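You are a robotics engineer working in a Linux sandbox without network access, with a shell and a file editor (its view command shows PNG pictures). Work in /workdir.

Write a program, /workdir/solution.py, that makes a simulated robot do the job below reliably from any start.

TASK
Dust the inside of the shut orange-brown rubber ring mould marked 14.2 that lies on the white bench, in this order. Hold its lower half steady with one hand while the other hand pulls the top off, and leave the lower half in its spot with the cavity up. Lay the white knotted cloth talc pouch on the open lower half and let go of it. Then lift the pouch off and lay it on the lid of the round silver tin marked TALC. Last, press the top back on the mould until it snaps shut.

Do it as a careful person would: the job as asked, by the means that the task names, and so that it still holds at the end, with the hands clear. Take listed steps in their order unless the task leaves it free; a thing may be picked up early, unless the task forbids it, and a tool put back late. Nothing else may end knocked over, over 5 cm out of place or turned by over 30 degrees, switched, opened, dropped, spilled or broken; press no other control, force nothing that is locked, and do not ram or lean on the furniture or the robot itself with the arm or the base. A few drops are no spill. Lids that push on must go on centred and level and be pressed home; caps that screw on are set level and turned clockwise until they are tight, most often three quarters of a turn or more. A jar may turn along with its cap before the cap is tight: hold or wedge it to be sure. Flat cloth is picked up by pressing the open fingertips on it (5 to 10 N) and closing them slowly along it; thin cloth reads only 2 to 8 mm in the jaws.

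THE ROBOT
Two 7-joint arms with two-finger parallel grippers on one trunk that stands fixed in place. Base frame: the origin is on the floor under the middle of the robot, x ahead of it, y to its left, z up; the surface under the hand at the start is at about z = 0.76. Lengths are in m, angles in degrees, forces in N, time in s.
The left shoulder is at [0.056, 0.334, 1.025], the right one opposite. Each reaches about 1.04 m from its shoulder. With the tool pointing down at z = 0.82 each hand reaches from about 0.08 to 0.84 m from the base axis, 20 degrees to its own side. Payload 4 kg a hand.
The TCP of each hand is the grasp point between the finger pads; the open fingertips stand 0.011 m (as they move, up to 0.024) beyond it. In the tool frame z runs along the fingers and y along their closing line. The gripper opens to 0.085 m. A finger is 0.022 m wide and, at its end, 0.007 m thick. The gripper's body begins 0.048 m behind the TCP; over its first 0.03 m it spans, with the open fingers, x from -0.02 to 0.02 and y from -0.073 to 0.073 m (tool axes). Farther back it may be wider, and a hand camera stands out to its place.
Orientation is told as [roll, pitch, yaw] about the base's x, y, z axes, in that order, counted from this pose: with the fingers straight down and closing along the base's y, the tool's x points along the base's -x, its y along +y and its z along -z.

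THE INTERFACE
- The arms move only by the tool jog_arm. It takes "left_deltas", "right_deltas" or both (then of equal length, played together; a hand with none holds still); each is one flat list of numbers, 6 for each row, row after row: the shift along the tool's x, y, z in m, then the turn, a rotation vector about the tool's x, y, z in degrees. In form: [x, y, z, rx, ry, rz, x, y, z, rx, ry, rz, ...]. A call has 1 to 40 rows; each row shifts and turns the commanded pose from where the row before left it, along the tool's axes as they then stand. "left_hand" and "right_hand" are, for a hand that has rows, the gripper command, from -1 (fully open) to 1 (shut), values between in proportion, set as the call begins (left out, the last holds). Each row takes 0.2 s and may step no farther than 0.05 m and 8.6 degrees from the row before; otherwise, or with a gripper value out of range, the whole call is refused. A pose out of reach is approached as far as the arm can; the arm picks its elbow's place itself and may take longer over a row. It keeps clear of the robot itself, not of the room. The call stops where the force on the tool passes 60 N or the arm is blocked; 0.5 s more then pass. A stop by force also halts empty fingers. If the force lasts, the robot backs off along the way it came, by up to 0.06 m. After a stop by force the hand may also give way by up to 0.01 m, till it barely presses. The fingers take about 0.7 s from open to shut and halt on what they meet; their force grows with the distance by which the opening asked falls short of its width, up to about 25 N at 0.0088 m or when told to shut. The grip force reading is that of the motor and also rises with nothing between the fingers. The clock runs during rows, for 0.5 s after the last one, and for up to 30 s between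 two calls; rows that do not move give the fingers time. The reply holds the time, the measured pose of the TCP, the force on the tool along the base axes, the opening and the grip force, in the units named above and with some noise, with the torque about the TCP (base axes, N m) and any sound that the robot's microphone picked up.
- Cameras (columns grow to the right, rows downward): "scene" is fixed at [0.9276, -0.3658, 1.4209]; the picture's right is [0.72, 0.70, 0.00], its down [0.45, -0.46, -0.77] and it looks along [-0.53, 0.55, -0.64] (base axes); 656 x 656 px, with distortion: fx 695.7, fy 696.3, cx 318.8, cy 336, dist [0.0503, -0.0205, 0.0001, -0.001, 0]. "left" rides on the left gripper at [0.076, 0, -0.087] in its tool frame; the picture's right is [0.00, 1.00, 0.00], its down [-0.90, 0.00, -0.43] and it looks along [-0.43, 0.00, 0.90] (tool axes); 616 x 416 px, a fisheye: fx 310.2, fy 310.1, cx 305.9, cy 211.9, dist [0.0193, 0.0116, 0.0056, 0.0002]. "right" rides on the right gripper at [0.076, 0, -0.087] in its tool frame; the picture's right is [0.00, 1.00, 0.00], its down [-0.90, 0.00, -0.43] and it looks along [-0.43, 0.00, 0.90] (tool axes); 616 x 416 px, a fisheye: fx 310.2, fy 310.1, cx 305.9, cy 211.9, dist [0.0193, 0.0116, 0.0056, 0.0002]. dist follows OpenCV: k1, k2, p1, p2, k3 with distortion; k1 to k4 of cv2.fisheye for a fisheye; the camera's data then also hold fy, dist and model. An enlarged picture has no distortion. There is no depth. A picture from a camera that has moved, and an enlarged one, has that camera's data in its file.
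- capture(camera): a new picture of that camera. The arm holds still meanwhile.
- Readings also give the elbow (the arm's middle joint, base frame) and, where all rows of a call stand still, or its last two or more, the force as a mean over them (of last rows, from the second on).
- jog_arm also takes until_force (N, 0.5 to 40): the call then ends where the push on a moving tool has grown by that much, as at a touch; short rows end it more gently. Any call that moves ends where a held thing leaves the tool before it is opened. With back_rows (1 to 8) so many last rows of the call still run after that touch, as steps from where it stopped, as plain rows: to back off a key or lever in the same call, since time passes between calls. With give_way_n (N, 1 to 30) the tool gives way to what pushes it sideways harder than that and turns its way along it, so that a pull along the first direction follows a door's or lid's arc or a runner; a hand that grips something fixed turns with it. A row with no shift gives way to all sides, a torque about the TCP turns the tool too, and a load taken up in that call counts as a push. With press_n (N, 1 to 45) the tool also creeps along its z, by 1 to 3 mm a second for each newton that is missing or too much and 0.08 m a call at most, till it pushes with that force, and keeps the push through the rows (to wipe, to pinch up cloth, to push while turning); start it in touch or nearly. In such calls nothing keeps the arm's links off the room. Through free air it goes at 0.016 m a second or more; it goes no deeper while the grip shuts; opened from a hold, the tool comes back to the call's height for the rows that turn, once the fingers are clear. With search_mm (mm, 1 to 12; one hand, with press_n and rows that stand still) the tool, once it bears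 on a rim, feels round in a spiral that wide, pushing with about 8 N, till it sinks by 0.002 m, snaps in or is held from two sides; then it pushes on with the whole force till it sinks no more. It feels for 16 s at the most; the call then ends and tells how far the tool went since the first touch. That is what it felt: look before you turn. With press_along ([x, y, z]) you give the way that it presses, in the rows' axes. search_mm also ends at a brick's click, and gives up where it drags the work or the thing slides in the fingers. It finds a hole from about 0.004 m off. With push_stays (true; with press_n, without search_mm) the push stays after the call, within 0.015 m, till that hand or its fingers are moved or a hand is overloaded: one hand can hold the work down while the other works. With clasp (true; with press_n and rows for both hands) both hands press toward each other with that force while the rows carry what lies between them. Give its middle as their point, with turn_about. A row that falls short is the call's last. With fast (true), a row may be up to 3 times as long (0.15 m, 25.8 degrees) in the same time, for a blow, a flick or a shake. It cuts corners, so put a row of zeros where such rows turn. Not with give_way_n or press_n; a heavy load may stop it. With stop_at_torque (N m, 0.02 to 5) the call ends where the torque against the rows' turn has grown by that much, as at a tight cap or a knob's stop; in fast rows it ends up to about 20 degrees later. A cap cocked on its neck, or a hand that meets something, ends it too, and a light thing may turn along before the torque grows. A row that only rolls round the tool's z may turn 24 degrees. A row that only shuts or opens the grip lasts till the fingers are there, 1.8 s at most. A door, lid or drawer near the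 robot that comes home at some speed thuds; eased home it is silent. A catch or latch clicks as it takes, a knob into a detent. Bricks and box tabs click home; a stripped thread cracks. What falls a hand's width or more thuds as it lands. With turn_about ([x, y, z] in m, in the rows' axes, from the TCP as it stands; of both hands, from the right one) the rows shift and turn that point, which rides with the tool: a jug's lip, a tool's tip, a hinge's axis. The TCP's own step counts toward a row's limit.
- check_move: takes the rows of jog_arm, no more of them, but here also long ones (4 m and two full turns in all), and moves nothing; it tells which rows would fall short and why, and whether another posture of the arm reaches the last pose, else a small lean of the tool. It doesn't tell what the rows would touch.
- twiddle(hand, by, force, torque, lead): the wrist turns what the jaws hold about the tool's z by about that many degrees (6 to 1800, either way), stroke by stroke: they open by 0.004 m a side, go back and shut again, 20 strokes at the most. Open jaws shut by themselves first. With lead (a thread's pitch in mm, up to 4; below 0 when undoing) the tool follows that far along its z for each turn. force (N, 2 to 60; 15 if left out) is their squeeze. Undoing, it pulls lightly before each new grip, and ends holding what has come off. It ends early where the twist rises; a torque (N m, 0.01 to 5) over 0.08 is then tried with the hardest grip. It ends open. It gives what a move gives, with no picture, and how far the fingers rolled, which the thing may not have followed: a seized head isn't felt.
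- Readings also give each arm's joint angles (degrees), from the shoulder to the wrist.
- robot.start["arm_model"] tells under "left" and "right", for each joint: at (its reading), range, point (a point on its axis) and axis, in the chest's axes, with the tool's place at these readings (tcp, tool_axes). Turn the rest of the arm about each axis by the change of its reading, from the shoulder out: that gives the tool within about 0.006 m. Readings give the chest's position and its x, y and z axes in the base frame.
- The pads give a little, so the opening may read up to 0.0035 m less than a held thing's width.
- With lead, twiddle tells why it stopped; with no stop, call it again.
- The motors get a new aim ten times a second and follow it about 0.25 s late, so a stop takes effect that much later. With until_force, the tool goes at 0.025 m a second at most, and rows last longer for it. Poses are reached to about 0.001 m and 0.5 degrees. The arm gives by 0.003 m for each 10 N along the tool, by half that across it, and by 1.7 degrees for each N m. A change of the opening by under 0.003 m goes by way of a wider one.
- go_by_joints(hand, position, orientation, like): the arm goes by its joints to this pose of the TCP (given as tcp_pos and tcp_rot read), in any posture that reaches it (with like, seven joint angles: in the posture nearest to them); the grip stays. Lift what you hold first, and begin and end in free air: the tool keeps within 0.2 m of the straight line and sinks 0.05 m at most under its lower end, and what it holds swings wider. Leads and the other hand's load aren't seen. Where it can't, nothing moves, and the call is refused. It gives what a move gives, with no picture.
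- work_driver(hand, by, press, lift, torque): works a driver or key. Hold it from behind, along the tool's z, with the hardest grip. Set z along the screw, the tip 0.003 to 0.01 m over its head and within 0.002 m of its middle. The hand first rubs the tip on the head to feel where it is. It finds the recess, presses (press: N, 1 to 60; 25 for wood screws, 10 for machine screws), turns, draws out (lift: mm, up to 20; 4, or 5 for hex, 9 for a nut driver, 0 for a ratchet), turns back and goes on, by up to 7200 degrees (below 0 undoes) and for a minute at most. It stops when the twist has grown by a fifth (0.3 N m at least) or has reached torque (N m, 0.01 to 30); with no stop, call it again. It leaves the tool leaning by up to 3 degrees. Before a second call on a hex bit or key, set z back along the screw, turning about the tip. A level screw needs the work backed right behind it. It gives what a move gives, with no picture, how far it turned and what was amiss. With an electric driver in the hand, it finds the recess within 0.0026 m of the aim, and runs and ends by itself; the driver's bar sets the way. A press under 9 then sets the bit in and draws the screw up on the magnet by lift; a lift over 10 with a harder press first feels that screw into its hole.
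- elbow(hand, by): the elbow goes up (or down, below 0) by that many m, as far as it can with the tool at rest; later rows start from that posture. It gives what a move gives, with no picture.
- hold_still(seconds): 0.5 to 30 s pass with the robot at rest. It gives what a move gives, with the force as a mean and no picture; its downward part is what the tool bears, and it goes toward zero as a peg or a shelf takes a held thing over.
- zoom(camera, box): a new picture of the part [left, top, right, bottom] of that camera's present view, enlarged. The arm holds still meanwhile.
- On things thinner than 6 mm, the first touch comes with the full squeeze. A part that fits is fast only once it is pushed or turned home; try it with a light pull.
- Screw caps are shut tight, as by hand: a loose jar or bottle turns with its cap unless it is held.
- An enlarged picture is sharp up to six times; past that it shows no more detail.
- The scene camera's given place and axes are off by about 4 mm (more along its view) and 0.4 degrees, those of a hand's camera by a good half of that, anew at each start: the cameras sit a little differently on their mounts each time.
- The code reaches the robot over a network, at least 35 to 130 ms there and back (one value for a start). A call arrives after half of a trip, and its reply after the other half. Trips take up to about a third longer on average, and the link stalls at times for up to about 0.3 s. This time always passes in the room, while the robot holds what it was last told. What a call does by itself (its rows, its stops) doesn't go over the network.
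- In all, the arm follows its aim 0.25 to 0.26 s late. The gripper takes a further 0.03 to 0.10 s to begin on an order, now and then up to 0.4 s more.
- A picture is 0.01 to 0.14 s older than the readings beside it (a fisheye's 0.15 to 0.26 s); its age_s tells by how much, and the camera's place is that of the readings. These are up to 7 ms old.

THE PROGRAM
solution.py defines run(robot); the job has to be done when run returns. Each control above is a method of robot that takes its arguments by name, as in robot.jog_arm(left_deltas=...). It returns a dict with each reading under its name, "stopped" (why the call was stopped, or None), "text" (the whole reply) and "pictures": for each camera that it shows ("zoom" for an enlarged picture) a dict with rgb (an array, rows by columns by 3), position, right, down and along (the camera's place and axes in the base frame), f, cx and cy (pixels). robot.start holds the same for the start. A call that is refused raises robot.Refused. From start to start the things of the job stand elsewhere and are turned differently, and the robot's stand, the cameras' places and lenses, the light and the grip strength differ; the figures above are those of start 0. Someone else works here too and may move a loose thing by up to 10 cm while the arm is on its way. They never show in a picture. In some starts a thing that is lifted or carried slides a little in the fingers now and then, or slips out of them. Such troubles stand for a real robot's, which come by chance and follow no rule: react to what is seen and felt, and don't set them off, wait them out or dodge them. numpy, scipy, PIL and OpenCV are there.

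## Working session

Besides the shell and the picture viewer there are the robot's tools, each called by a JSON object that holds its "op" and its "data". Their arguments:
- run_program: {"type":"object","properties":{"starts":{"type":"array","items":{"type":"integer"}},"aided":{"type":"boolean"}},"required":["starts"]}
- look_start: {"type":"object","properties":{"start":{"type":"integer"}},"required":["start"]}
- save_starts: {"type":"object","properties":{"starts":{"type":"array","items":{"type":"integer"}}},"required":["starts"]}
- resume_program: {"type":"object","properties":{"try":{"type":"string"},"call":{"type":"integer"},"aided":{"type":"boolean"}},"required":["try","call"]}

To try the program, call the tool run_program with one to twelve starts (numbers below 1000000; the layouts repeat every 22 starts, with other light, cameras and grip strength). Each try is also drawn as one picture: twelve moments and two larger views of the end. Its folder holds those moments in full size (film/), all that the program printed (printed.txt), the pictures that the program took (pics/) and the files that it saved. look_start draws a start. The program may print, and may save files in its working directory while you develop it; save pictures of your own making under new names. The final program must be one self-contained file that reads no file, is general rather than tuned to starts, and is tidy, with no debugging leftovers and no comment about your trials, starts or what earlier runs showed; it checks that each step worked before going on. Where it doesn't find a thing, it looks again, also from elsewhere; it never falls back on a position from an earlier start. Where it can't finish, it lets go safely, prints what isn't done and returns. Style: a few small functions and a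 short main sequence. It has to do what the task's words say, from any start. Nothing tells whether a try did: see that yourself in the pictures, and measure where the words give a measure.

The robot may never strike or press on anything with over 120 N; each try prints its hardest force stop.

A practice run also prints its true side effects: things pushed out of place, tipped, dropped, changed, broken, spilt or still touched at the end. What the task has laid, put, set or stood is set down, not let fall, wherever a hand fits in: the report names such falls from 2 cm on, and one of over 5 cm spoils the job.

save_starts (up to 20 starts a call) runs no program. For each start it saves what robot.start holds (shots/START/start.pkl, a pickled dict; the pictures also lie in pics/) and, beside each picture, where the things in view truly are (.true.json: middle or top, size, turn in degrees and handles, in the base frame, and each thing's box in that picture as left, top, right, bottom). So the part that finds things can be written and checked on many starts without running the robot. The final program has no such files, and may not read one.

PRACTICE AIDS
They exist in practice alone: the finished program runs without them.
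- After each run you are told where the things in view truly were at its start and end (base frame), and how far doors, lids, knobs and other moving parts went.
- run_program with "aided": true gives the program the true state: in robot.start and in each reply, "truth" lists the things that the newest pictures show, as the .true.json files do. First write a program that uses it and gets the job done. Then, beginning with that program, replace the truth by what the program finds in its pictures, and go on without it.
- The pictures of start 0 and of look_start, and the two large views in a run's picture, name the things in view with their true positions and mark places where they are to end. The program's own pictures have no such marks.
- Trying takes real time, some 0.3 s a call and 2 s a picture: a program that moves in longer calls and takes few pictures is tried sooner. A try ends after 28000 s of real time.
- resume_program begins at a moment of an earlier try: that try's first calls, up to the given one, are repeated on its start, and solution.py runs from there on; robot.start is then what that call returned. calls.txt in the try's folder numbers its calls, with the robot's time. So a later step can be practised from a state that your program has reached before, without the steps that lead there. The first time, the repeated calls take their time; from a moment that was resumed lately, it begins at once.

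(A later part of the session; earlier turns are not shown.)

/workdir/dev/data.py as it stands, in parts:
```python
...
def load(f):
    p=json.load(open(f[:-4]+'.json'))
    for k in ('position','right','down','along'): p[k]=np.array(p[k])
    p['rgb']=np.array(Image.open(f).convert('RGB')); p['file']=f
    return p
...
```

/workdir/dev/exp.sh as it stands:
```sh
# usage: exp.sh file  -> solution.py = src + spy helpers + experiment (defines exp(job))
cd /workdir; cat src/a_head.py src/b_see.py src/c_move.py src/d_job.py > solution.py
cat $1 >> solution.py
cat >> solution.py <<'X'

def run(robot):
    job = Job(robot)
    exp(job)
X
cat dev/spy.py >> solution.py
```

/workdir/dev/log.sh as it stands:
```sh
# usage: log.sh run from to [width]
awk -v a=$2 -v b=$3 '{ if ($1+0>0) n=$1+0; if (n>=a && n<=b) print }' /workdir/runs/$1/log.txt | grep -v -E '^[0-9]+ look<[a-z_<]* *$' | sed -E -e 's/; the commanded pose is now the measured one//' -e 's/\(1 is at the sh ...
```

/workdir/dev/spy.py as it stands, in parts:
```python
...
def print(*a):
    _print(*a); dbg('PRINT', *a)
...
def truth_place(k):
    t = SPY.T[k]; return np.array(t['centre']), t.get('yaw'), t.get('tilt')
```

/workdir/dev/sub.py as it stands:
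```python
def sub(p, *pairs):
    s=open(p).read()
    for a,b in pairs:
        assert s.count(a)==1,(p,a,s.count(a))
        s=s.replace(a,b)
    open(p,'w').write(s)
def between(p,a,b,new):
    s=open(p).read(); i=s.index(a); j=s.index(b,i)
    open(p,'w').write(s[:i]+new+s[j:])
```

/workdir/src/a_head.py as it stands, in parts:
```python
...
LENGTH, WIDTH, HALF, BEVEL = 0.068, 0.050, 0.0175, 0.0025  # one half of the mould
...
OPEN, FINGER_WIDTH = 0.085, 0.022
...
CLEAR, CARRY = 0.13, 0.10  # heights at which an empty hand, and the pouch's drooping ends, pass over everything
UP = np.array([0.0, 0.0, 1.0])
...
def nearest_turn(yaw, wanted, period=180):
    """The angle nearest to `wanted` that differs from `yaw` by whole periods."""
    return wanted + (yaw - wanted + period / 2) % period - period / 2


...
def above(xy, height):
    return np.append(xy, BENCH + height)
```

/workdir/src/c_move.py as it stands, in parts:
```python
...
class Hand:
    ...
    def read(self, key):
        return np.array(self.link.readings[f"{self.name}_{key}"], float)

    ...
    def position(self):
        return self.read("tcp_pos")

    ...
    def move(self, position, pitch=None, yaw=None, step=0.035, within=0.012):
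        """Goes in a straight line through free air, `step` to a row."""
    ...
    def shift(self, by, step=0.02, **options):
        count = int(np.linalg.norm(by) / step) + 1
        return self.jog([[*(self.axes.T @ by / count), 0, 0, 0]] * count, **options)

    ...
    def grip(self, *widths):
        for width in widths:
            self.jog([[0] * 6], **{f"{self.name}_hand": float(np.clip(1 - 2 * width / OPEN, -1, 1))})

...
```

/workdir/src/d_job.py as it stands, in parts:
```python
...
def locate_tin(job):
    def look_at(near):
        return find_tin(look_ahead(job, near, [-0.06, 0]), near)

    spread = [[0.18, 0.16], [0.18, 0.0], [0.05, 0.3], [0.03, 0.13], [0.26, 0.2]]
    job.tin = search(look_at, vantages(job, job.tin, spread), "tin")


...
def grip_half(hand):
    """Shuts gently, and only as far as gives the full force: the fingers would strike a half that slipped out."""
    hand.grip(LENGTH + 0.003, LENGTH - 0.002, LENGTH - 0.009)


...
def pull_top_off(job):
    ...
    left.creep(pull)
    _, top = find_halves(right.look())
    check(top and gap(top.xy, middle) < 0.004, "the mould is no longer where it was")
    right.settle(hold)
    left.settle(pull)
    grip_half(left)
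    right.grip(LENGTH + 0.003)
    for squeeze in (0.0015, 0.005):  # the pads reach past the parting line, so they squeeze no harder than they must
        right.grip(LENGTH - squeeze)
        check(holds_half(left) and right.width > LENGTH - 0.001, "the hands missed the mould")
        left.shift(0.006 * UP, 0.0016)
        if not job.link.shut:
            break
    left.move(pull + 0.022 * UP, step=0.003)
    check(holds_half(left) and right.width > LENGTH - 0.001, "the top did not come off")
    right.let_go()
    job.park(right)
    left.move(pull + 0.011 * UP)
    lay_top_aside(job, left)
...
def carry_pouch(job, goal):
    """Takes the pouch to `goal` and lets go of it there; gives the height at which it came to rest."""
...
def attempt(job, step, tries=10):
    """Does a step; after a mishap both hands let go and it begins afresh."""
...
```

```bash
cd /workdir && python3 - <<'X'
exec(open('dev/sub.py').read())
sub('src/d_job.py',
('hand.grip(LENGTH + 0.003, LENGTH - 0.002, LENGTH - 0.009)','hand.grip(LENGTH + 0.003, LENGTH - 0.001, LENGTH - 0.009)'),
('''        right.grip(LENGTH - squeeze)
''','''        left.move(pull - 0.004 * UP, step=0.003)  # pressed down, the catch cannot spring while the right hand shuts
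        right.grip(LENGTH - squeeze)
'''),
('left.shift(0.006 * UP, 0.0016)','left.shift(0.01 * UP, 0.0016)'))
X
bash dev/log.sh 026_start321 24 38 200 | sed -E -e 's/ J\[[^]]*\]//'; bash dev/log.sh 026_start1004 113 140 220 | sed -E -e 's/ J\[[^]]*\]//' | grep -v -E 'move<(settle|view)'
```

```text
24 grip<pull_top_off t40.1 R [0.5206, -0.1363, 0.7788] [0.7, 60.1, -89.6] F[0.0, 0.2, 0.3] w0.0713 g0.0  
25 grip<pull_top_off t41.1 R [0.5212, -0.1365, 0.779] [0.9, 60.1, -89.6] F[2.5, -0.2, 0.7] w0.0678 g3.9  
26 shift<pull_top_off t42.5 L [0.522, -0.0938, 0.8091] [0.0, -18.1, -90.0] F[0.2, -0.5, 1.1] w0.0689 g0.5 ['heard: pop']  top=[0.521, -0.101, 0.79, -91.0, 5]
27 move<pull_top_off t44.3 L [0.5208, -0.0907, 0.8188] [0.0, -18.1, -90.0] F[-0.6, 0.3, -0.3] w0.0684 g26.2   low=[0.52, -0.099, 0.77, -90.0, 0] top=[0.52, -0.098, 0.8
28 grip<let_go t45.4 R [0.5202, -0.1364, 0.7786] [0.6, 60.2, -89.6] F[0.0, -0.9, 0.1] w0.0848 g0.1  
29 shift<let_go t46.6 R [0.5219, -0.1719, 0.8048] [0.7, 60.2, -89.5] F[0.7, 0.6, 0.3] w0.0848 g0.1  
30 move<rise t48.0 R [0.5193, -0.1701, 0.8896] [0.0, 59.9, -89.8] F[-0.6, -0.3, -0.2] w0.0848 g0.1  
31 move<park t51.0 R [0.4543, -0.5215, 0.9598] [-0.3, -0.1, -89.9] F[0.3, 0.8, 0.3] w0.0848 g0.0  
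32 move<pull_top_off t52.0 L [0.5202, -0.0921, 0.8114] [0.0, -18.1, -90.0] F[0.2, 0.4, 0.0] w0.0684 g26.0   top=[0.52, -0.099, 0.792, -91.0, 5]
33 move<lay_top_aside t53.8 L [0.5196, -0.1591, 0.8095] [0.2, -17.8, -89.7] F[0.1, -0.7, -0.6] w0.0684 g26.1   top=[0.519, -0.166, 0.79, -91.0, 5]
34 move<lay_top_aside t55.4 L [0.52, -0.2011, 0.8024] [-0.2, -18.0, -89.9] F[0.4, 0.4, -1.3] w0.0684 g25.8   top=[0.519, -0.208, 0.783, -91.0, 5]
35 shift<touch_down t57.6 L [0.5205, -0.2024, 0.7918] [-0.2, -18.0, -90.0] F[0.5, -0.2, 0.9] w0.0684 g26.6 ['TOUCH']  top=[0.52, -0.21, 0.773, -91.0, 5]
36 grip<let_go t58.6 L [0.5213, -0.2018, 0.7914] [-0.2, -18.0, -90.0] F[0.2, -0.1, -0.2] w0.0852 g0.0   top=[0.52, -0.21, 0.769, -91.0, 0]
37 shift<let_go t59.8 L [0.5192, -0.1913, 0.836] [-0.2, -18.1, -89.9] F[0.1, 0.6, -0.8] w0.0852 g0.0  
38 move<rise t61.2 L [0.5204, -0.1892, 0.8899] [0.2, -17.8, -90.1] F[-0.9, 1.1, 0.1] w0.0852 g0.1  
113 shift<shut_mould t179.3 R [0.5689, -0.2603, 0.8123] [0.0, 0.2, -89.7] F[-0.5, -0.4, -1.0] w0.0682 g31.5   top=[0.569, -0.259, 0.799, -90.0, 0]
114 move<shut_mould t180.9 R [0.5702, -0.2149, 0.8118] [0.0, 0.1, -90.2] F[-0.3, 1.3, -0.6] w0.0682 g32.1   top=[0.57, -0.214, 0.799, -90.0, 0]
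   > aim_top [ 0.56936294 -0.15055269  0.79898847] -89.54451943940033
116 move<shut_mould t183.7 R [0.5703, -0.1521, 0.8139] [0.5, -0.1, -89.7] F[-0.8, 0.2, 0.0] w0.0586 g0.1 ['stopped in row 6 (right hand): the held thing left the tool']  low=[0.572, -0.148, 
PRINT shut_mould: the right hand was stopped in row 6 (right hand): the held thing left the tool
117 grip<let_go t184.8 R [0.5704, -0.1525, 0.8138] [0.5, -0.1, -89.7] F[0.0, -0.1, -0.5] w0.085 g0.1  
118 shift<let_go t186.0 R [0.5704, -0.1523, 0.8591] [0.5, -0.1, -89.7] F[-0.2, 0.3, -0.7] w0.085 g0.0  
119 move<rise t187.0 R [0.5711, -0.1525, 0.8908] [0.0, -0.1, -89.7] F[0.7, -0.2, 0.2] w0.085 g0.0  
   > find_halves None None
   > find_heap (0.5718 -0.1486 yaw 0.3 h 0.0175 t 0.0) (0.5742 -0.1611 yaw -1.4 h 0.0368 t -2.3)
128 move<grip_top t195.8 R [0.5753, -0.1622, 0.8386] [0.3, -0.1, -91.0] F[0.8, -0.8, 1.0] w0.085 g0.1  
129 shift<creep t198.4 R [0.5745, -0.1603, 0.8006] [0.2, -0.1, -91.0] F[0.1, 1.3, 0.0] w0.085 g0.1  
131 grip<grip_half t200.4 R [0.574, -0.1614, 0.7985] [0.2, 0.0, -91.5] F[-0.4, -0.5, -0.7] w0.071 g0.0  
132 grip<grip_half t201.3 R [0.5741, -0.1614, 0.7988] [0.3, 0.0, -91.5] F[0.7, 0.1, 0.8] w0.0691 g7.7  
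133 grip<grip_half t202.3 R [0.574, -0.1617, 0.7994] [-0.1, -0.2, -91.5] F[-0.4, -0.3, 0.1] w0.0691 g31.9  
134 shift<open_mould t203.7 R [0.5737, -0.1619, 0.8148] [-0.2, -0.1, -91.5] F[-0.7, 0.0, 0.1] w0.0691 g31.8   top=[0.574, -0.162, 0.804, -92.0, 4]
135 move<lay_top_aside t205.3 R [0.5725, -0.2153, 0.816] [0.3, 0.0, -91.4] F[-1.0, -0.3, 0.3] w0.0682 g30.5   top=[0.573, -0.215, 0.798, -91.0, 0]
136 move<lay_top_aside t206.9 R [0.5713, -0.2592, 0.8039] [-0.2, -0.1, -91.4] F[0.2, -0.6, -0.7] w0.0682 g30.5   top=[0.571, -0.259, 0.786, -91.0, 1]
137 shift<touch_down t209.5 R [0.5715, -0.2584, 0.7871] [-0.1, 0.0, -91.5] F[1.1, -1.1, -0.2] w0.0682 g30.1 ['TOUCH']  top=[0.571, -0.258, 0.769, -91.0, 0]
138 grip<let_go t210.7 R [0.5715, -0.2584, 0.7872] [-0.1, -0.1, -91.5] F[0.1, 0.6, 0.3] w0.0856 g0.1  
139 shift<let_go t212.1 R [0.5715, -0.2581, 0.8326] [-0.1, -0.1, -91.5] F[-0.2, -0.2, -0.4] w0.0856 g0.0  
140 move<rise t213.2 R [0.5714, -0.2595, 0.8897] [-0.1, 0.0, -91.5] F[0.1, -0.4, -0.2] w0.0856 g0.0  
```

```bash
cd /workdir && cat > dev/e2.py <<'X'

DROP = []
_pick = pick_pouch
def pick_pouch(job):
    r = _pick(job)
    if DROP:
        goal, back, across = DROP.pop()
        L = job.left
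        d = goal - L.position[:2]; d /= np.linalg.norm(d)
        L.move(above(goal - back * d + across * np.array([-d[1], d[0]]), CARRY), yaw=180 + nearest_turn(job.lower.yaw, 0), step=0.02)
        L.grip(OPEN, 0)
        print('dropped', back, across, truth_place('pouch')[0], 'low', truth_place('low'))
    return r

def exp(job):
    attempt(job, open_mould)
    for b1, b2 in CASES:
        DROP.append((job.lower.xy, *b1))
        ok = attempt(job, dust_mould, 4)
        print('=> on mould', ok, truth_place('pouch')[0], 'low', truth_place('low'), 'top', truth_place('top'))
        locate_tin(job)
        DROP.append((job.tin.xy, *b2))
        ok = attempt(job, put_pouch_on_tin, 4)
        print('=> on tin', ok, truth_place('pouch')[0], 'tin', truth_place('tin')[0])
        carry_pouch(job, job.pouch_home)
    print(attempt(job, shut_mould))
CASES = [((0.055, 0), (0.23, 0)), ((0.035, 0), (0.09, 0)), ((0.018, 0.01), (0.05, 0))]
X
bash dev/exp.sh dev/e2.py
```

```text
(no output)
```

{"op": "run_program", "data": {"starts": [1005,1006], "aided": true}}

```text
start 1005: the program crashed; ended at 418 s after 280 calls; force stops 0; side effects: talc pouch was let fall 5 cm into its place; picture: runs/030_start1005/film.png
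truly, at the start (base frame, m): ring mould middle [0.47, -0.05, 0.77], turned -90.0 degrees; talc pouch middle [0.534, 0.034, 0.778]; talc tin lid middle [0.695, 0.15, 0.778], turned -90.0 degrees; power switch middle [0.645, 0.422, 0.964], turned to 90.0 degrees (shut 0.0, open 90.0); mould top middle [0.47, -0.05, 0.786], turned -90.0 degrees; bench scale tare button middle [0.684, -0.275, 0.779], slid to -0.0 (shut 0.0, open 0.002); rubber stamp middle [0.69, -0.39, 0.796], turned -84.0 degrees; talc tin middle [0.695, 0.15, 0.771], turned -90.0 degrees; bench scale middle [0.77, -0.22, 0.769], turned -90.0 degrees; wax ring middle [0.691, -0.01, 0.767], turned -104.0 degrees; steel ring tray middle [0.7, -0.02, 0.768], turned -88.0 degrees; wax ring middle [0.696, 0.031, 0.767], turned -82.0 degrees; ink pad middle [0.72, -0.53, 0.768], turned -90.0 degrees; scrap wax tub middle [0.85, 0.16, 0.787], turned -95.0 degrees; wax offcut middle [0.802, 0.047, 0.764], turned -50.0 degrees
truly, at the end (base frame, m): ring mould middle [0.47, -0.051, 0.77], turned -90.0 degrees; talc pouch middle [0.536, 0.04, 0.778]; talc tin lid middle [0.695, 0.15, 0.778], turned -90.0 degrees; mould top middle [0.47, -0.161, 0.769], turned -90.0 degrees; wax ring middle [0.696, 0.031, 0.767], turned -82.0 degrees; wax ring middle [0.691, -0.01, 0.767], turned -104.0 degrees; steel ring tray middle [0.7, -0.02, 0.768], turned -88.0 degrees; talc tin middle [0.695, 0.15, 0.771], turned -90.0 degrees; rubber stamp middle [0.69, -0.39, 0.796], turned -84.0 degrees; ink pad middle [0.72, -0.53, 0.768], turned -90.0 degrees; wax offcut middle [0.802, 0.047, 0.764], turned -50.0 degrees; bench scale tare button middle [0.684, -0.275, 0.779], slid to -0.0 (shut 0.0, open 0.002); scrap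 wax tub middle [0.85, 0.16, 0.787], turned -95.0 degrees; bench scale middle [0.77, -0.22, 0.769], turned -90.0 degrees; ring size mandrel middle [0.87, -0.03, 0.837], turned -90.0 degrees
truly, parts that move: power switch turns from 0 (shut) to 90 (open) degrees: 90 at the start, 90 to 90 on the way, 90 at the end; bench scale tare button slides from 0 (shut) to 2 (open) mm: -0 at the start, -0 to -0 on the way, -0 at the end
dropped 0.055 0 [0.49  0.    0.778] low (array([ 0.47 , -0.051,  0.77 ]), -90.0, 0)
dust_mould: the pouch slipped out
dust_mould: the hand missed the pouch
=> on mould True [ 0.473 -0.048  0.793] low (array([ 0.47 , -0.051,  0.77 ]), -90.0, 0) top (array([ 0.47 , -0.161,  0.769]), -90.0, 0)
dropped 0.23 0 [0.524 0.002 0.778] low (array([ 0.47 , -0.051,  0.77 ]), -90.0, 0)
put_pouch_on_tin: the pouch slipped out
=> on tin True [0.694 0.157 0.801] tin [0.695 0.15  0.778]
dust_mould: the left hand fell short of its aim
dust_mould: the left hand fell short of its aim
dust_mould: the left hand fell short of its aim
dust_mould: the left hand fell short of its aim
=> on mould False [0.536 0.04  0.778] low (array([ 0.47 , -0.051,  0.77 ]), -90.0, 0) top (array([ 0.47 , -0.161,  0.769]), -90.0, 0)
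put_pouch_on_tin: the left hand fell short of its aim
put_pouch_on_tin: the left hand fell short of its aim
put_pouch_on_tin: the left hand fell short of its aim
put_pouch_on_tin: the left hand fell short of its aim
=> on tin False [0.536 0.04  0.778] tin [0.695 0.15  0.778]
Traceback (most recent call last):
  File "solution.py", line 853, in run
    _run(SPY)
    ~~~~^^^^^
  File "solution.py", line 792, in run
    exp(job)
    ~~~^^^^^
  File "solution.py", line 786, in exp
    carry_pouch(job, job.pouch_home)
    ~~~~~~~~~~~^^^^^^^^^^^^^^^^^^^^^
  File "solution.py", line 696, in carry_pouch
    resting = pick_pouch(job)
  File "solution.py", line 766, in pick_pouch
    r = _pick(job)
  File "solution.py", line 684, in pick_pouch
    left.move(grip + 0.06 * UP - 0.03 * np.append(heading(yaw), 0), lean, 180 + yaw)
    ~~~~~~~~~^^^^^^^^^^^^^^^^^^^^^^^^^^^^^^^^^^^^^^^^^^^^^^^^^^^^^^^^^^^^^^^^^^^^^^^
  File "solution.py", line 363, in move
    check(gap(self.position, position) < within, f"the {self.name} hand fell short of its aim")
    ~~~~~^^^^^^^^^^^^^^^^^^^^^^^^^^^^^^^^^^^^^^^^^^^^^^^^^^^^^^^^^^^^^^^^^^^^^^^^^^^^^^^^^^^^^^
  File "solution.py", line 36, in check
    raise Mishap(problem)
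<run_path>.Mishap: the left hand fell short of its aim

start 1006: the program ran to its end; ended at 1042 s after 656 calls; force stops 0; side effects: none; picture: runs/030_start1006/film.png
truly, at the start (base frame, m): ring mould middle [0.57, -0.1, 0.77], turned -90.0 degrees; talc pouch middle [0.622, 0.218, 0.778]; talc tin lid middle [0.795, 0.1, 0.778], turned -90.0 degrees; emergency stop middle [0.755, 0.363, 1.057], slid to 0.0 (shut 0.0, open 0.007); mould top middle [0.57, -0.1, 0.786], turned -90.0 degrees; power switch middle [0.745, 0.372, 0.964], turned to 90.0 degrees (shut 0.0, open 90.0); heat key middle [0.797, 0.409, 0.989], slid to -0.0 (shut 0.0, open 0.002); fan key middle [0.817, 0.431, 0.989], slid to -0.0 (shut 0.0, open 0.002); back key middle [0.836, 0.453, 0.989], slid to -0.0 (shut 0.0, open 0.002); time plus key middle [0.832, 0.457, 0.963], slid to -0.0 (shut 0.0, open 0.002); talc tin middle [0.795, 0.1, 0.771], turned -90.0 degrees; stop key middle [0.856, 0.475, 0.989], slid to -0.0 (shut 0.0, open 0.002); temp minus key middle [0.852, 0.479, 0.963], slid to -0.0 (shut 0.0, open 0.002)
truly, at the end (base frame, m): ring mould middle [0.558, -0.119, 0.77], turned -97.0 degrees; talc pouch middle [0.625, 0.214, 0.778]; talc tin lid middle [0.795, 0.1, 0.778], turned -89.0 degrees; mould top middle [0.558, -0.119, 0.786], turned -97.0 degrees; talc tin middle [0.795, 0.1, 0.771], turned -90.0 degrees; wax ring middle [0.791, -0.06, 0.767], turned -104.0 degrees; steel ring tray middle [0.8, -0.07, 0.768], turned -88.0 degrees; bench scale tare button middle [0.784, -0.325, 0.779], slid to -0.0 (shut 0.0, open 0.002); wax ring middle [0.796, -0.019, 0.767], turned -82.0 degrees; wax offcut middle [0.931, 0.129, 0.767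], turned -80.0 degrees; bench scale middle [0.87, -0.27, 0.769], turned -90.0 degrees; scrap wax tub middle [0.95, 0.11, 0.787], turned -95.0 degrees; rubber stamp middle [0.79, -0.44, 0.796], turned -84.0 degrees; wax offcut middle [0.952, 0.089, 0.767], turned -120.0 degrees; wax offcut middle [0.973, 0.133, 0.767], turned 80.0 degrees; wax offcut middle [0.902, -0.003, 0.764], turned -50.0 degrees
truly, parts that move: emergency stop slides from 0 (shut) to 7 (open) mm: 0 at the start, 0 to 0 on the way, 0 at the end; power switch turns from 0 (shut) to 90 (open) degrees: 90 at the start, 90 to 90 on the way, 90 at the end; heat key slides from 0 (shut) to 2 (open) mm: -0 at the start, -0 to -0 on the way, -0 at the end; fan key slides from 0 (shut) to 2 (open) mm: -0 at the start, -0 to -0 on the way, -0 at the end; back key slides from 0 (shut) to 2 (open) mm: -0 at the start, -0 to -0 on the way, -0 at the end; time plus key slides from 0 (shut) to 2 (open) mm: -0 at the start, -0 to -0 on the way, -0 at the end; stop key slides from 0 (shut) to 2 (open) mm: -0 at the start, -0 to -0 on the way, -0 at the end; temp minus key slides from 0 (shut) to 2 (open) mm: -0 at the start, -0 to -0 on the way, -0 at the end
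dropped 0.055 0 [ 0.589 -0.04   0.779] low (array([ 0.571, -0.1  ,  0.77 ]), -90.0, 0)
dust_mould: the pouch slipped out
dust_mould: the left hand was stopped in row 4 (left hand): the held thing left the tool; the commanded pose is now the measured one
dust_mould: the hand missed the pouch
dust_mould: the hand missed the pouch
=> on mould False [ 0.596 -0.065  0.778] low (array([ 0.558, -0.12 ,  0.77 ]), -98.0, 0) top (array([ 0.569, -0.211,  0.769]), -90.0, 0)
dropped 0.23 0 [ 0.631 -0.029  0.778] low (array([ 0.558, -0.12 ,  0.77 ]), -98.0, 0)
put_pouch_on_tin: the pouch slipped out
=> on tin True [0.797 0.099 0.801] tin [0.795 0.1   0.778]
dropped 0.035 0 [ 0.575 -0.073  0.784] low (array([ 0.558, -0.12 ,  0.77 ]), -98.0, 0)
dust_mould: the pouch slipped out
=> on mould True [ 0.561 -0.122  0.794] low (array([ 0.558, -0.12 ,  0.77 ]), -98.0, 0) top (array([ 0.569, -0.211,  0.769]), -90.0, 0)
dropped 0.09 0 [0.734 0.038 0.789] low (array([ 0.558, -0.12 ,  0.77 ]), -98.0, 0)
put_pouch_on_tin: the pouch slipped out
put_pouch_on_tin: the pouch does not lie squarely on it
=> on tin True [0.803 0.098 0.801] tin [0.795 0.1   0.778]
dropped 0.018 0.01 [ 0.584 -0.104  0.793] low (array([ 0.558, -0.12 ,  0.77 ]), -98.0, 0)
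dust_mould: the pouch slipped out
=> on mould True [ 0.557 -0.121  0.793] low (array([ 0.558, -0.12 ,  0.77 ]), -98.0, 0) top (array([ 0.569, -0.211,  0.769]), -90.0, 0)
dropped 0.05 0 [0.765 0.067 0.796] low (array([ 0.558, -0.12 ,  0.77 ]), -97.0, 0)
put_pouch_on_tin: the pouch slipped out
=> on tin True [0.8   0.1   0.801] tin [0.795 0.1   0.778]
True
```

```bash
cd /workdir && n=$(grep -n -m1 "fell short" runs/030_start1005/log.txt | cut -d: -f1); sed -n "$((n-26)),$((n+8))p" runs/030_start1005/log.txt | grep -v -E '^[0-9]+ look' | sed -E 's/ F\[[^]]*\]//' | cut -c1-330
```

```text
169 move<look_ahead<locate_pouch t261.6 L [0.5853, 0.13, 0.9198] [-0.1, 29.8, 180.0] w0.0849 g0.0 J[44, 28, 22, 106, 8, 21, -34]  
   > find_pouch (0.6871 0.1573 yaw -136.7 h 0.0000 t 0.0)
171 move<pick_pouch<pick_pouch t266.5 L [0.6664, 0.1353, 0.8742] [0.1, 42.1, -136.8] w0.0849 g0.2 J[62, 57, 50, 80, 1, 43, -77]  
172 shift<pick_pouch<pick_pouch t270.6 L [0.6881, 0.1581, 0.8102] [0.1, 42.0, -136.8] w0.0849 g0.1 J[57, 64, 48, 80, -1, 36, -78]  
173 grip<pick_pouch<pick_pouch t273.1 L [0.6886, 0.1574, 0.8136] [0.1, 42.3, -137.0] w0.0139 g30.9 J[58, 63, 48, 80, -1, 36, -78]   pouch=[0.693, 0.163, 0.801, 0, 0]
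174 move<pick_pouch<pick_pouch t274.6 L [0.6854, 0.1577, 0.8568] [0.4, 41.9, -136.3] w0.0135 g29.3 J[58, 59, 49, 80, 0, 40, -76]   pouch=[0.689, 0.164, 0.84, 0, 0]
175 move<carry_pouch<exp t277.4 L [0.5334, 0.0333, 0.8607] [0.0, 41.6, 177.6] w0.0135 g29.0 J[78, 42, 46, 117, 14, -1, -60]   pouch=[0.541, 0.035, 0.843, 0, 0]
176 move<carry_pouch<exp t278.7 L [0.5322, 0.0366, 0.8409] [0.0, 42.1, 177.6] w0.0135 g29.0 J[78, 46, 46, 119, 12, -5, -61]   pouch=[0.54, 0.039, 0.823, 0, 0]
177 shift<touch_down<carry_pouch t284.7 L [0.531, 0.0368, 0.7935] [0.0, 42.1, 177.6] w0.0135 g29.2 J[77, 53, 45, 119, 9, -12, -62] ['TOUCH']  pouch=[0.538, 0.039, 0.78, 0, 0]
178 grip<carry_pouch<exp t286.1 L [0.5308, 0.0369, 0.7932] [0.0, 42.0, 177.6] w0.0851 g0.0 J[77, 53, 45, 119, 9, -11, -62]   pouch=[0.536, 0.04, 0.778, 0, 0]
179 move<rise<carry_pouch t287.4 L [0.533, 0.0373, 0.8909] [0.0, 42.0, 177.6] w0.0851 g0.2 J[80, 38, 48, 117, 13, 3, -57]  
180 move<park<locate_mould t291.2 L [0.3946, 0.2466, 0.9613] [-0.1, 30.3, -180.0] w0.0851 g0.0 J[155, 8, 141, 139, 8, 18, -22]  
181 move<view<locate_mould t294.2 R [0.4679, -0.106, 0.8983] [0.1, -0.1, -90.0] w0.0847 g0.1 J[-6, 44, -60, 94, 41, 66, 26]  
   > find_halves (0.4697 -0.0513 yaw -0.1 h 0.0175 t 0.0) (0.4696 -0.1636 yaw -0.1 h 0.0175 t 0.0)
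183 move<park<look_ahead t297.9 R [0.4003, -0.4742, 0.9614] [-0.1, 0.1, -90.0] w0.0847 g0.0 J[-74, 36, -80, 106, 38, 72, 73]  
184 move<look_ahead<locate_pouch t301.8 L [0.4913, 0.0388, 0.9172] [0.0, 22.9, -179.8] w0.0851 g0.1 J[176, -60, 90, 105, 84, 86, -101]  
186 move<look_ahead<locate_pouch t303.0 L [0.4489, 0.0591, 0.9209] [0.1, 23.3, -179.8] w0.0851 g0.0 J[174, -58, 87, 114, 81, 86, -108]  
188 move<look_ahead<locate_pouch t303.8 L [0.4498, 0.0473, 0.9204] [0.0, 23.2, -179.8] w0.0851 g0.1 J[176, -54, 92, 112, 80, 82, -107] ['left hand out of reach, approached as far as the arm can: row 1 (row 1: joint 1 at its end (1 is at the shoulder); short by 0.012 m and 0.0 degrees)'] 
   > find_pouch (0.5239 0.0406 yaw -176.5 h 0.0000 t 0.0)
190 move<pick_pouch<pick_pouch t307.3 L [0.4527, 0.0478, 0.9183] [0.5, 23.7, -179.6] w0.0851 g0.1 J[175, -55, 92, 112, 81, 82, -108] ['left hand out of reach, approached as far as the arm can: row 1 (row 1: joint 1 at its end (1 is at the shoulder); short by 0.025 m and 2.0 degrees)'] 
PRINT dust_mould: the left hand fell short of its aim
191 move<park<locate_mould t309.5 L [0.3992, 0.2479, 0.9595] [-0.3, 30.1, 179.9] w0.0851 g0.0 J[136, -50, 62, 138, 74, 83, -104]  
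192 move<view<locate_mould t312.4 R [0.47, -0.108, 0.9018] [0.1, -0.1, -90.1] w0.0847 g0.1 J[-6, 44, -59, 94, 40, 66, 27]  
   > find_halves (0.4697 -0.0512 yaw -0.2 h 0.0175 t 0.0) (0.4696 -0.1632 yaw -0.1 h 0.0175 t 0.0)
194 move<park<look_ahead t316.1 R [0.4006, -0.4711, 0.9602] [0.2, 0.1, -90.1] w0.0847 g0.1 J[-74, 36, -79, 106, 37, 70, 73]  
195 move<look_ahead<locate_pouch t318.2 L [0.4882, 0.0388, 0.9214] [0.1, 22.3, -179.7] w0.0851 g0.1 J[175, -57, 92, 105, 81, 83, -100]  
197 move<look_ahead<locate_pouch t319.5 L [0.4434, 0.0645, 0.9217] [0.2, 22.5, 179.9] w0.0851 g0.0 J[172, -54, 89, 114, 79, 82, -107]  
```

```bash
cd /workdir && n=$(grep -n -m1 "PRINT dropped" runs/030_start1006/log.txt | cut -d: -f1); sed -n "$((n)),$((n+110))p" runs/030_start1006/log.txt | grep -v -E '^[0-9]+ (look|move<look_ahead|move<view|move<park|move<rise|.*let_go)' | sed -E -e 's/ J\[[^]]*\]//' -e 's/; the commanded pose is now the measured one//' | cut -c1-230 | head -40
```

```text
PRINT dropped 0.055 0 [ 0.589 -0.04   0.779] low (array([ 0.571, -0.1  ,  0.77 ]), -90.0, 0)
PRINT dust_mould: the pouch slipped out
   > find_halves (0.5709 -0.0993 yaw 0.3 h 0.0175 t 0.0) (0.5696 -0.2110 yaw 0.2 h 0.0175 t 0.0)
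   > find_pouch None
   > find_pouch (0.5970 -0.0442 yaw -174.2 h 0.0000 t 0.0)
   > find_pouch (0.5870 -0.0390 yaw -174.7 h 0.0000 t 0.0)
87 move<pick_pouch<pick_pouch t138.0 L [0.5591, -0.0415, 0.8682] [0.1, 35.3, -174.8] F[0.0, -0.4, 0.2] w0.0852 g0.0  
88 shift<pick_pouch<pick_pouch t141.9 L [0.5862, -0.0404, 0.8085] [0.1, 35.3, -174.9] F[0.3, 0.1, 0.2] w0.0852 g0.1  
89 grip<pick_pouch<pick_pouch t147.5 L [0.5852, -0.0406, 0.8101] [0.3, 35.4, -174.3] F[-0.3, 1.1, 1.6] w0.0065 g8.2   pouch=[0.591, -0.041, 0.778, 0, 0]
90 move<pick_pouch<pick_pouch t148.8 L [0.5871, -0.0401, 0.8377] [0.0, 35.4, -174.6] F[-0.4, 0.0, 0.5] w0.0 g28.2 ['stopped in row 4 (left hand): the held thing left the tool']  pouch=[0.594, -0.042, 0.778, 0, 0]
PRINT dust_mould: the left hand was stopped in row 4 (left hand): the held thing left the tool
   > find_halves (0.5711 -0.0995 yaw 0.2 h 0.0175 t 0.0) (0.5699 -0.2115 yaw 0.0 h 0.0175 t 0.0)
   > find_pouch (0.5971 -0.0415 yaw 179.2 h 0.0000 t 0.0)
104 move<pick_pouch<pick_pouch t170.5 L [0.5679, -0.0397, 0.8683] [-0.2, 36.1, 179.2] F[1.0, 0.3, -0.2] w0.0854 g0.2  
105 shift<pick_pouch<pick_pouch t174.5 L [0.597, -0.0425, 0.8091] [-0.2, 36.1, 179.3] F[0.5, 0.0, 0.2] w0.0854 g0.0  
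106 grip<pick_pouch<pick_pouch t180.1 L [0.5962, -0.0422, 0.8106] [-0.4, 36.3, 179.1] F[-0.9, 0.6, 2.9] w0.0 g15.9   pouch=[0.595, -0.044, 0.777, 0, 0]
PRINT dust_mould: the hand missed the pouch
   > find_halves (0.5584 -0.1194 yaw -7.5 h 0.0175 t 0.0) (0.5697 -0.2115 yaw -0.0 h 0.0175 t 0.0)
   > find_pouch (0.5992 -0.0625 yaw 162.1 h 0.0000 t 0.0)
120 move<pick_pouch<pick_pouch t202.2 L [0.5723, -0.0531, 0.8696] [0.2, 36.3, 162.5] F[0.1, 0.1, 0.6] w0.0852 g0.1  
121 shift<pick_pouch<pick_pouch t206.2 L [0.5991, -0.0615, 0.8062] [0.2, 36.3, 162.6] F[0.0, -0.8, 0.1] w0.0852 g0.1  
122 grip<pick_pouch<pick_pouch t208.9 L [0.6004, -0.0611, 0.8099] [0.0, 36.6, 162.6] F[0.1, 2.6, 5.4] w0.0035 g23.6   pouch=[0.597, -0.065, 0.778, 0, 0]
PRINT dust_mould: the hand missed the pouch
PRINT => on mould False [ 0.596 -0.065  0.778] low (array([ 0.558, -0.12 ,  0.77 ]), -98.0, 0) top (array([ 0.569, -0.211,  0.769]), -90.0, 0)
   > find_tin (0.7954 0.1006 yaw 0.0 h 0.0230 t 0.0)
   > find_tin (0.7954 0.1021 yaw 0.0 h 0.0230 t 0.0)
   > find_tin (0.7954 0.1021 yaw 0.0 h 0.0230 t 0.0)
   > find_pouch (0.5991 -0.0656 yaw 163.2 h 0.0000 t 0.0)
139 move<pick_pouch<pick_pouch t228.4 L [0.5691, -0.0563, 0.8713] [-0.2, 36.2, 163.3] F[0.3, -0.8, -0.7] w0.0848 g0.1  
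140 shift<pick_pouch<pick_pouch t232.5 L [0.6007, -0.0662, 0.8047] [-0.1, 36.2, 163.4] F[-0.4, -1.1, -1.0] w0.0848 g0.1  
141 grip<pick_pouch<pick_pouch t235.6 L [0.6012, -0.0663, 0.8064] [0.0, 36.4, 163.4] F[-1.3, 1.3, 3.4] w0.0089 g29.8  
142 move<pick_pouch<pick_pouch t237.2 L [0.5984, -0.0644, 0.8593] [-0.1, 36.3, 163.4] F[0.7, 0.4, -0.2] w0.0086 g28.7   pouch=[0.596, -0.066, 0.818, 0, 0]
143 move<pick_pouch<carry_pouch t238.3 L [0.6192, -0.0464, 0.8583] [-0.1, 35.6, 172.1] F[0.1, 0.6, -0.5] w0.0016 g13.9   pouch=[0.621, -0.048, 0.804, 0, 0]
144 grip<pick_pouch<carry_pouch t239.9 L [0.6196, -0.0469, 0.8581] [0.2, 35.8, 172.2] F[0.1, 0.3, 0.0] w0.0852 g0.0   pouch=[0.631, -0.029, 0.778, 0, 0]
145 grip<pick_pouch<carry_pouch t241.3 L [0.6195, -0.0469, 0.858] [0.2, 35.8, 172.2] F[0.6, 0.4, 0.4] w0.0003 g20.6  
PRINT dropped 0.23 0 [ 0.631 -0.029  0.778] low (array([ 0.558, -0.12 ,  0.77 ]), -98.0, 0)
PRINT put_pouch_on_tin: the pouch slipped out
   > find_tin (0.7954 0.1021 yaw 0.0 h 0.0230 t 0.0)
```

```bash
cd /workdir && python3 - <<'X'
import re,glob,pickle
import numpy as np
for r in sorted(glob.glob('runs/026*'))+['runs/030_start1005','runs/030_start1006','runs/022_start321']:
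    o=r[5:]
    for h in 'LR':
        J=np.array([eval(m) for l in open(r+'/log.txt') for m in re.findall(' '+h+r' \[.*? J(\[[^]]*\])',l)])
        if len(J): o+=f'\n   {h} first {J[0]} min {J.min(0)} max {J.max(0)}'
    print(o)
s=pickle.load(open('shots/0/start.pkl','rb'))
print([j['range'] for j in s['arm_model']['left']['joints']] if 'joints' in s['arm_model']['left'] else s['arm_model']['left'])
X
grep -E " L \[" runs/030_start1005/log.txt | awk 'NR%5==0' | sed -E 's/ F\[[^]]*\].*J/ J/' | cut -c1-125 | head -24
```

```text
026_start1001
   L first [  36   43   17   71  -32   63 -101] min [  29   11   10   34  -35   19 -118] max [ 72  71  40 121  23  70 -29]
   R first [  2  44 -43  81  31  67 130] min [-55  38 -70  65  -3  38 -24] max [ 28  86   3  90  42  75 137]
026_start1002
   L first [  48   42   26   75  -38   62 -103] min [  39    9   15   40  -44   25 -121] max [ 76  69  47 127  29  69 -26]
   R first [  0  46 -48  80  35  69 128] min [-69  32 -73  80   0  39 -23] max [ 22  86  -1 101  48  74 134]
026_start1003
   L first [ 44  38  25  81 -37  60 -97] min [  33    5   13   51  -43   22 -120] max [ 77  65  49 129  29  83 -30]
   R first [  7  41 -33  81  23  64 136] min [-63  33 -70  79 -11  32 -19] max [ 39  85  16 100  42  70 137]
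026_start1004
   L first [  38   46   14   63  -28   65 -109] min [  10   14    4   14  -31    8 -127] max [ 75  78  49 127  26  82 -23]
   R first [  6  42 -36  81  26  65 135] min [-55  33 -63  60  -9  44 -14] max [ 28  82  12 101  36  76 145]
026_start1005
   L first [  35   29   10   96  -27   50 -100] min [  29   -4    5   71  -33    3 -114] max [ 78  55  30 138  39  52 -36]
   R first [  1  46 -47  81  34  68 128] min [-75  33 -82  81  -1  22 -36] max [ 38  89   1 112  53  72 128]
026_start1006
   L first [  35   43   15   70  -30   63 -102] min [  23   11   10   32  -33   11 -120] max [ 74  72  46 124  26  70 -27]
   R first [  8  41 -31  81  22  64 137] min [-52  36 -66  64 -11  39 -16] max [ 34  84  15  89  38  72 143]
026_start1007
   L first [  30   34    8   86  -26   55 -100] min [  22    2    2   34  -30   14 -124] max [ 73  72  36 132  32 100 -35]
   R first [  8  41 -32  81  23  64 137] min [-59  31 -71  70 -11  26 -24] max [ 42  86  15 102  42  70 137]
026_start321
   L first [  39   37   15   81  -30   57 -102] min [  30    5    7   50  -35   22 -126] max [ 73  64  40 128  32  83 -37]
   R first [  6  43 -37  80  27  66 134] min [-63  34 -71  79  -7  32 -23] max [ 34  85   9 100  43  70 135]
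030_start1005
   L first [  35   29   10   96  -27   51 -100] min [  34  -61    5   72  -34  -12 -115] max [176  64 141 139  93  86 -19]
   R first [  1  46 -47  81  34  68 128] min [-75  33 -80  81  -1  21 -36] max [ 38  89   1 112  42  72 128]
030_start1006
   L first [  35   43   15   70  -30   63 -102] min [  24   10    7   31  -33    2 -119] max [ 77  78  59 129  25  71 -16]
   R first [  8  41 -31  81  22  64 137] min [-54  34 -66  48 -11  39 -16] max [ 34  84  15  93  34  92 143]
022_start321
   R first [-16  41 -52  92  35  64  46] min [-16  31 -54  70  28  44  27] max [  5  52 -36 107  45  74  52]
{'at': [-41.94, 30.77, -73.3, 93.79, 30.03, 78.24, 144.48], 'range': [[-175.0, 175.0], [-126.0, 126.0], [-175.0, 175.0], [2.0, 145.0], [-175.0, 175.0], [-117.0, 117.0], [-175.0, 175.0]], 'point': [[0.06, 0.33, -0.1284], [0.0564, 0.334, 0.0], [0.1322, 0.4107, 0.1808], [0.2096, 0.4777, 0.3647], [0.373, 0.3543, 0.3254], [0.4573, 0.2939, 0.3038], [0.4572, 0.2937, 0.1363]], 'axis': [[0.0, 0.0, -1.0], [-0.6683, 0.7439, 0.0], [0.3805, 0.3419, 0.8593], [0.4202, 0.7638, -0.49], [0.7968, -0.5689, -0.2035], [0.5811, 0.8139, 0.0], [0.0002, -0.0001, -1.0]], 'slides': [False, False, False, False, False, False, False], 'tcp': [0.4573, 0.2937, -0.0057], 'tool_axes': [[-1.0, 0.0001, -0.0002], [0.0001, 1.0, -0.0001], [0.0002, -0.0001, -1.0]]}
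18 move<settle<pull_top_off t33.1 L [0.4706, -0.0433, 0.8002] [-0.1, -17.7, -90.1] J[38, 43, 6, 95, -33, 36, -98]  
23 grip<grip_half<pull_top_off t37.7 L [0.47, -0.0438, 0.8004] [-0.1, -17.9, -89.9] J[38, 43, 6, 96, -33, 36, -98]  
34 move<pull_top_off<open_mould t52.8 L [0.4705, -0.0426, 0.8124] [-0.3, -18.3, -89.7] J[38, 42, 6, 95, -33, 37, -98]   top=[
39 shift<let_go<lay_top_aside t61.2 L [0.4706, -0.142, 0.8267] [0.0, -18.2, -89.9] J[48, 47, 11, 81, -31, 44, -111]  
51 move<look_ahead<locate_pouch t78.4 L [0.4196, 0.1023, 0.9192] [0.0, 19.0, -179.7] J[52, 16, 14, 118, 16, 33, -52]  
60 shift<pick_pouch<pick_pouch t94.3 L [0.5324, 0.0355, 0.7913] [-0.2, 32.0, 177.5] J[63, 45, 29, 112, 26, 3, -69]  
65 grip<pick_pouch<carry_pouch t103.2 L [0.5003, -0.0052, 0.8615] [0.3, 32.1, 179.4] J[69, 36, 28, 108, 24, 18, -70]  
74 move<look_ahead<locate_pouch t118.4 L [0.4483, 0.0632, 0.9217] [0.2, 23.0, -179.6] J[67, 22, 29, 113, 9, 31, -48]  
84 move<pick_pouch<pick_pouch t130.0 L [0.4558, 0.0023, 0.8674] [0.2, 29.7, -179.4] J[78, 34, 34, 112, 13, 20, -63]  
89 move<rise<let_go t143.2 L [0.4692, 0.0044, 0.8875] [0.1, 30.0, -179.5] J[76, 32, 34, 110, 13, 22, -60]  
100 move<pick_pouch<pick_pouch t161.3 L [0.4565, 0.0277, 0.8486] [0.2, 30.0, -168.0] J[85, 41, 46, 112, -6, 22, -57]  
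105 move<carry_pouch<lay_pouch_on t172.6 L [0.47, -0.0503, 0.8423] [-0.3, 30.1, 179.5] J[82, 43, 40, 104, -4, 22, -51]   pouc
111 move<look_ahead<locate_pouch t181.7 L [0.4059, -0.0266, 0.9202] [-0.2, 16.8, -179.9] J[78, 29, 35, 101, -5, 44, -45]  
121 move<look_ahead<locate_pouch t193.1 L [0.444, -0.048, 0.9182] [0.0, 16.1, -179.8] J[71, 33, 31, 92, -6, 47, -43]  
129 grip<pick_pouch<pick_pouch t206.3 L [0.4533, -0.0477, 0.8101] [-0.1, 29.6, -178.1] J[81, 46, 36, 106, 1, 19, -60]   pouch
134 grip<let_go<exp t213.8 L [0.5192, 0.0027, 0.8624] [-0.1, 30.0, 179.9] J[69, 38, 33, 105, 4, 20, -49]  
142 move<look_ahead<locate_pouch t221.7 L [0.3972, -0.0715, 0.9196] [-0.3, 15.5, -179.9] J[73, 31, 24, 93, 1, 49, -54]  
151 shift<pick_pouch<pick_pouch t236.8 L [0.522, 0.0028, 0.7923] [0.3, 31.0, -179.4] J[67, 46, 31, 108, 9, 9, -59]  
156 shift<touch_down<carry_pouch t248.2 L [0.6954, 0.1503, 0.8212] [-0.1, 31.5, -137.8] J[48, 58, 38, 74, -2, 43, -69] ['TOUC
163 move<look_ahead<locate_pouch t255.1 L [0.5927, 0.1243, 0.9181] [0.1, 30.1, 179.9] J[44, 29, 22, 105, 8, 21, -34]  
172 shift<pick_pouch<pick_pouch t270.6 L [0.6881, 0.1581, 0.8102] [0.1, 42.0, -136.8] J[57, 64, 48, 80, -1, 36, -78]  
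177 shift<touch_down<carry_pouch t284.7 L [0.531, 0.0368, 0.7935] [0.0, 42.1, 177.6] J[77, 53, 45, 119, 9, -12, -62] ['TOUCH'
186 move<look_ahead<locate_pouch t303.0 L [0.4489, 0.0591, 0.9209] [0.1, 23.3, -179.8] J[174, -58, 87, 114, 81, 86, -108]  
197 move<look_ahead<locate_pouch t319.5 L [0.4434, 0.0645, 0.9217] [0.2, 22.5, 179.9] J[172, -54, 89, 114, 79, 82, -107]  
```

```bash
cd /workdir && python3 - <<'X'
import json,glob,numpy as np,pickle
S=np.array([0.056,0.334,1.025])
def j2(tcp,pitch,yaw=0):
    W=np.array(tcp)+0.3095*np.array([-np.sin(np.radians(pitch))*np.cos(np.radians(yaw)),-np.sin(np.radians(pitch))*np.sin(np.radians(yaw)),np.cos(np.radians(pitch))])-S
    d=np.linalg.norm(W); return 90-np.degrees(np.arcsin(W[2]/d)+np.arccos((.421**2+d*d-.314**2)/(2*.421*d)))
def look(near,lo):
    p=np.interp(near[0],[lo[0],0.6],[lo[1],30]); cam=np.array(near)+[-0.08+0.005*(30-p),0.025]
    off=0.076*np.cos(np.radians(p))-0.087*np.sin(np.radians(p))
    return j2([cam[0]-off,cam[1],0.92],p)
for s in range(22):
    T={}
    for f in glob.glob(f'shots/{s}/pics/*.true.json'):
        d=json.load(open(f)); d=d if isinstance(d,list) else d.get('things',d)
        for t in d:
            if t['name'] in('talc pouch','ring mould') and t['centre'][0]<0.74: T[t['name']]=t['centre'][:2]
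    if len(T)<2: print(s,T); continue
    M,P=np.array(T['ring mould']),T['talc pouch']
    print(s,M,P,'look pouch %.0f -> %.0f'%(look(P,(0.45,15)),look(P,(0.45,5))),'2nd vantage %.0f -> %.0f'%(look(M+[.02,.34],(0.45,15)),look(M+[.02,.34],(0.45,5))),'park %.0f -> %.0f'%(j2([M[0]-.07,M[1]+.3,.96],30),j2([M[0]-.07,M[1]+.3,.96],0)))
X
```

```text
0 [ 0.52 -0.05] [0.505, 0.22] look pouch 9 -> 14 2nd vantage 9 -> 12 park 4 -> 18
1 [ 0.57 -0.15] [0.683, 0.23] look pouch 22 -> 22 2nd vantage 15 -> 15 park 14 -> 27
2 [ 0.52 -0.05] [0.566, 0.254] look pouch 11 -> 13 2nd vantage 9 -> 12 park 4 -> 18
3 [ 0.52 -0.05] [0.511, 0.217] look pouch 10 -> 14 2nd vantage 9 -> 12 park 4 -> 18
4 [ 0.47 -0.1 ] [0.449, 0.021] look pouch 20 -> 26 2nd vantage 8 -> 14 park 1 -> 14
5 [ 0.52 -0.15] [0.47, 0.033] look pouch 20 -> 25 2nd vantage 12 -> 15 park 10 -> 22
6 [ 0.52 -0.1 ] [0.562, 0.122] look pouch 17 -> 18 2nd vantage 10 -> 13 park 6 -> 20
7 [ 0.57 -0.1 ] [0.579, 0.258] look pouch 12 -> 13 2nd vantage 13 -> 13 park 12 -> 25
8 [ 0.52 -0.1 ] [0.555, 0.306] look pouch 10 -> 12 2nd vantage 10 -> 13 park 6 -> 20
9 [ 0.57 -0.1 ] [0.667, 0.291] look pouch 20 -> 20 2nd vantage 13 -> 13 park 12 -> 25
10 [ 0.52 -0.1 ] [0.492, 0.08] look pouch 17 -> 21 2nd vantage 10 -> 13 park 6 -> 20
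11 [ 0.57 -0.1 ] [0.633, 0.088] look pouch 23 -> 23 2nd vantage 13 -> 13 park 12 -> 25
12 [ 0.52 -0.15] [0.47, 0.16] look pouch 11 -> 17 2nd vantage 12 -> 15 park 10 -> 22
13 [ 0.52 -0.1 ] [0.504, 0.161] look pouch 12 -> 16 2nd vantage 10 -> 13 park 6 -> 20
14 [ 0.57 -0.15] [0.623, 0.269] look pouch 16 -> 16 2nd vantage 15 -> 15 park 14 -> 27
15 [ 0.47 -0.05] [0.534, 0.034] look pouch 22 -> 24 2nd vantage 7 -> 13 park -3 -> 12
16 [ 0.57 -0.1 ] [0.622, 0.218] look pouch 17 -> 17 2nd vantage 13 -> 13 park 12 -> 25
17 [ 0.52 -0.05] [0.6, 0.118] look pouch 19 -> 19 2nd vantage 9 -> 12 park 4 -> 18
18 [ 0.57 -0.1 ] [0.571, 0.2] look pouch 13 -> 14 2nd vantage 13 -> 13 park 12 -> 25
19 [ 0.52 -0.15] [0.461, -0.005] look pouch 23 -> 28 2nd vantage 12 -> 15 park 10 -> 22
20 [ 0.52 -0.1 ] [0.519, 0.147] look pouch 13 -> 17 2nd vantage 10 -> 13 park 6 -> 20
21 [ 0.52 -0.05] [0.489, 0.157] look pouch 12 -> 17 2nd vantage 9 -> 12 park 4 -> 18
```

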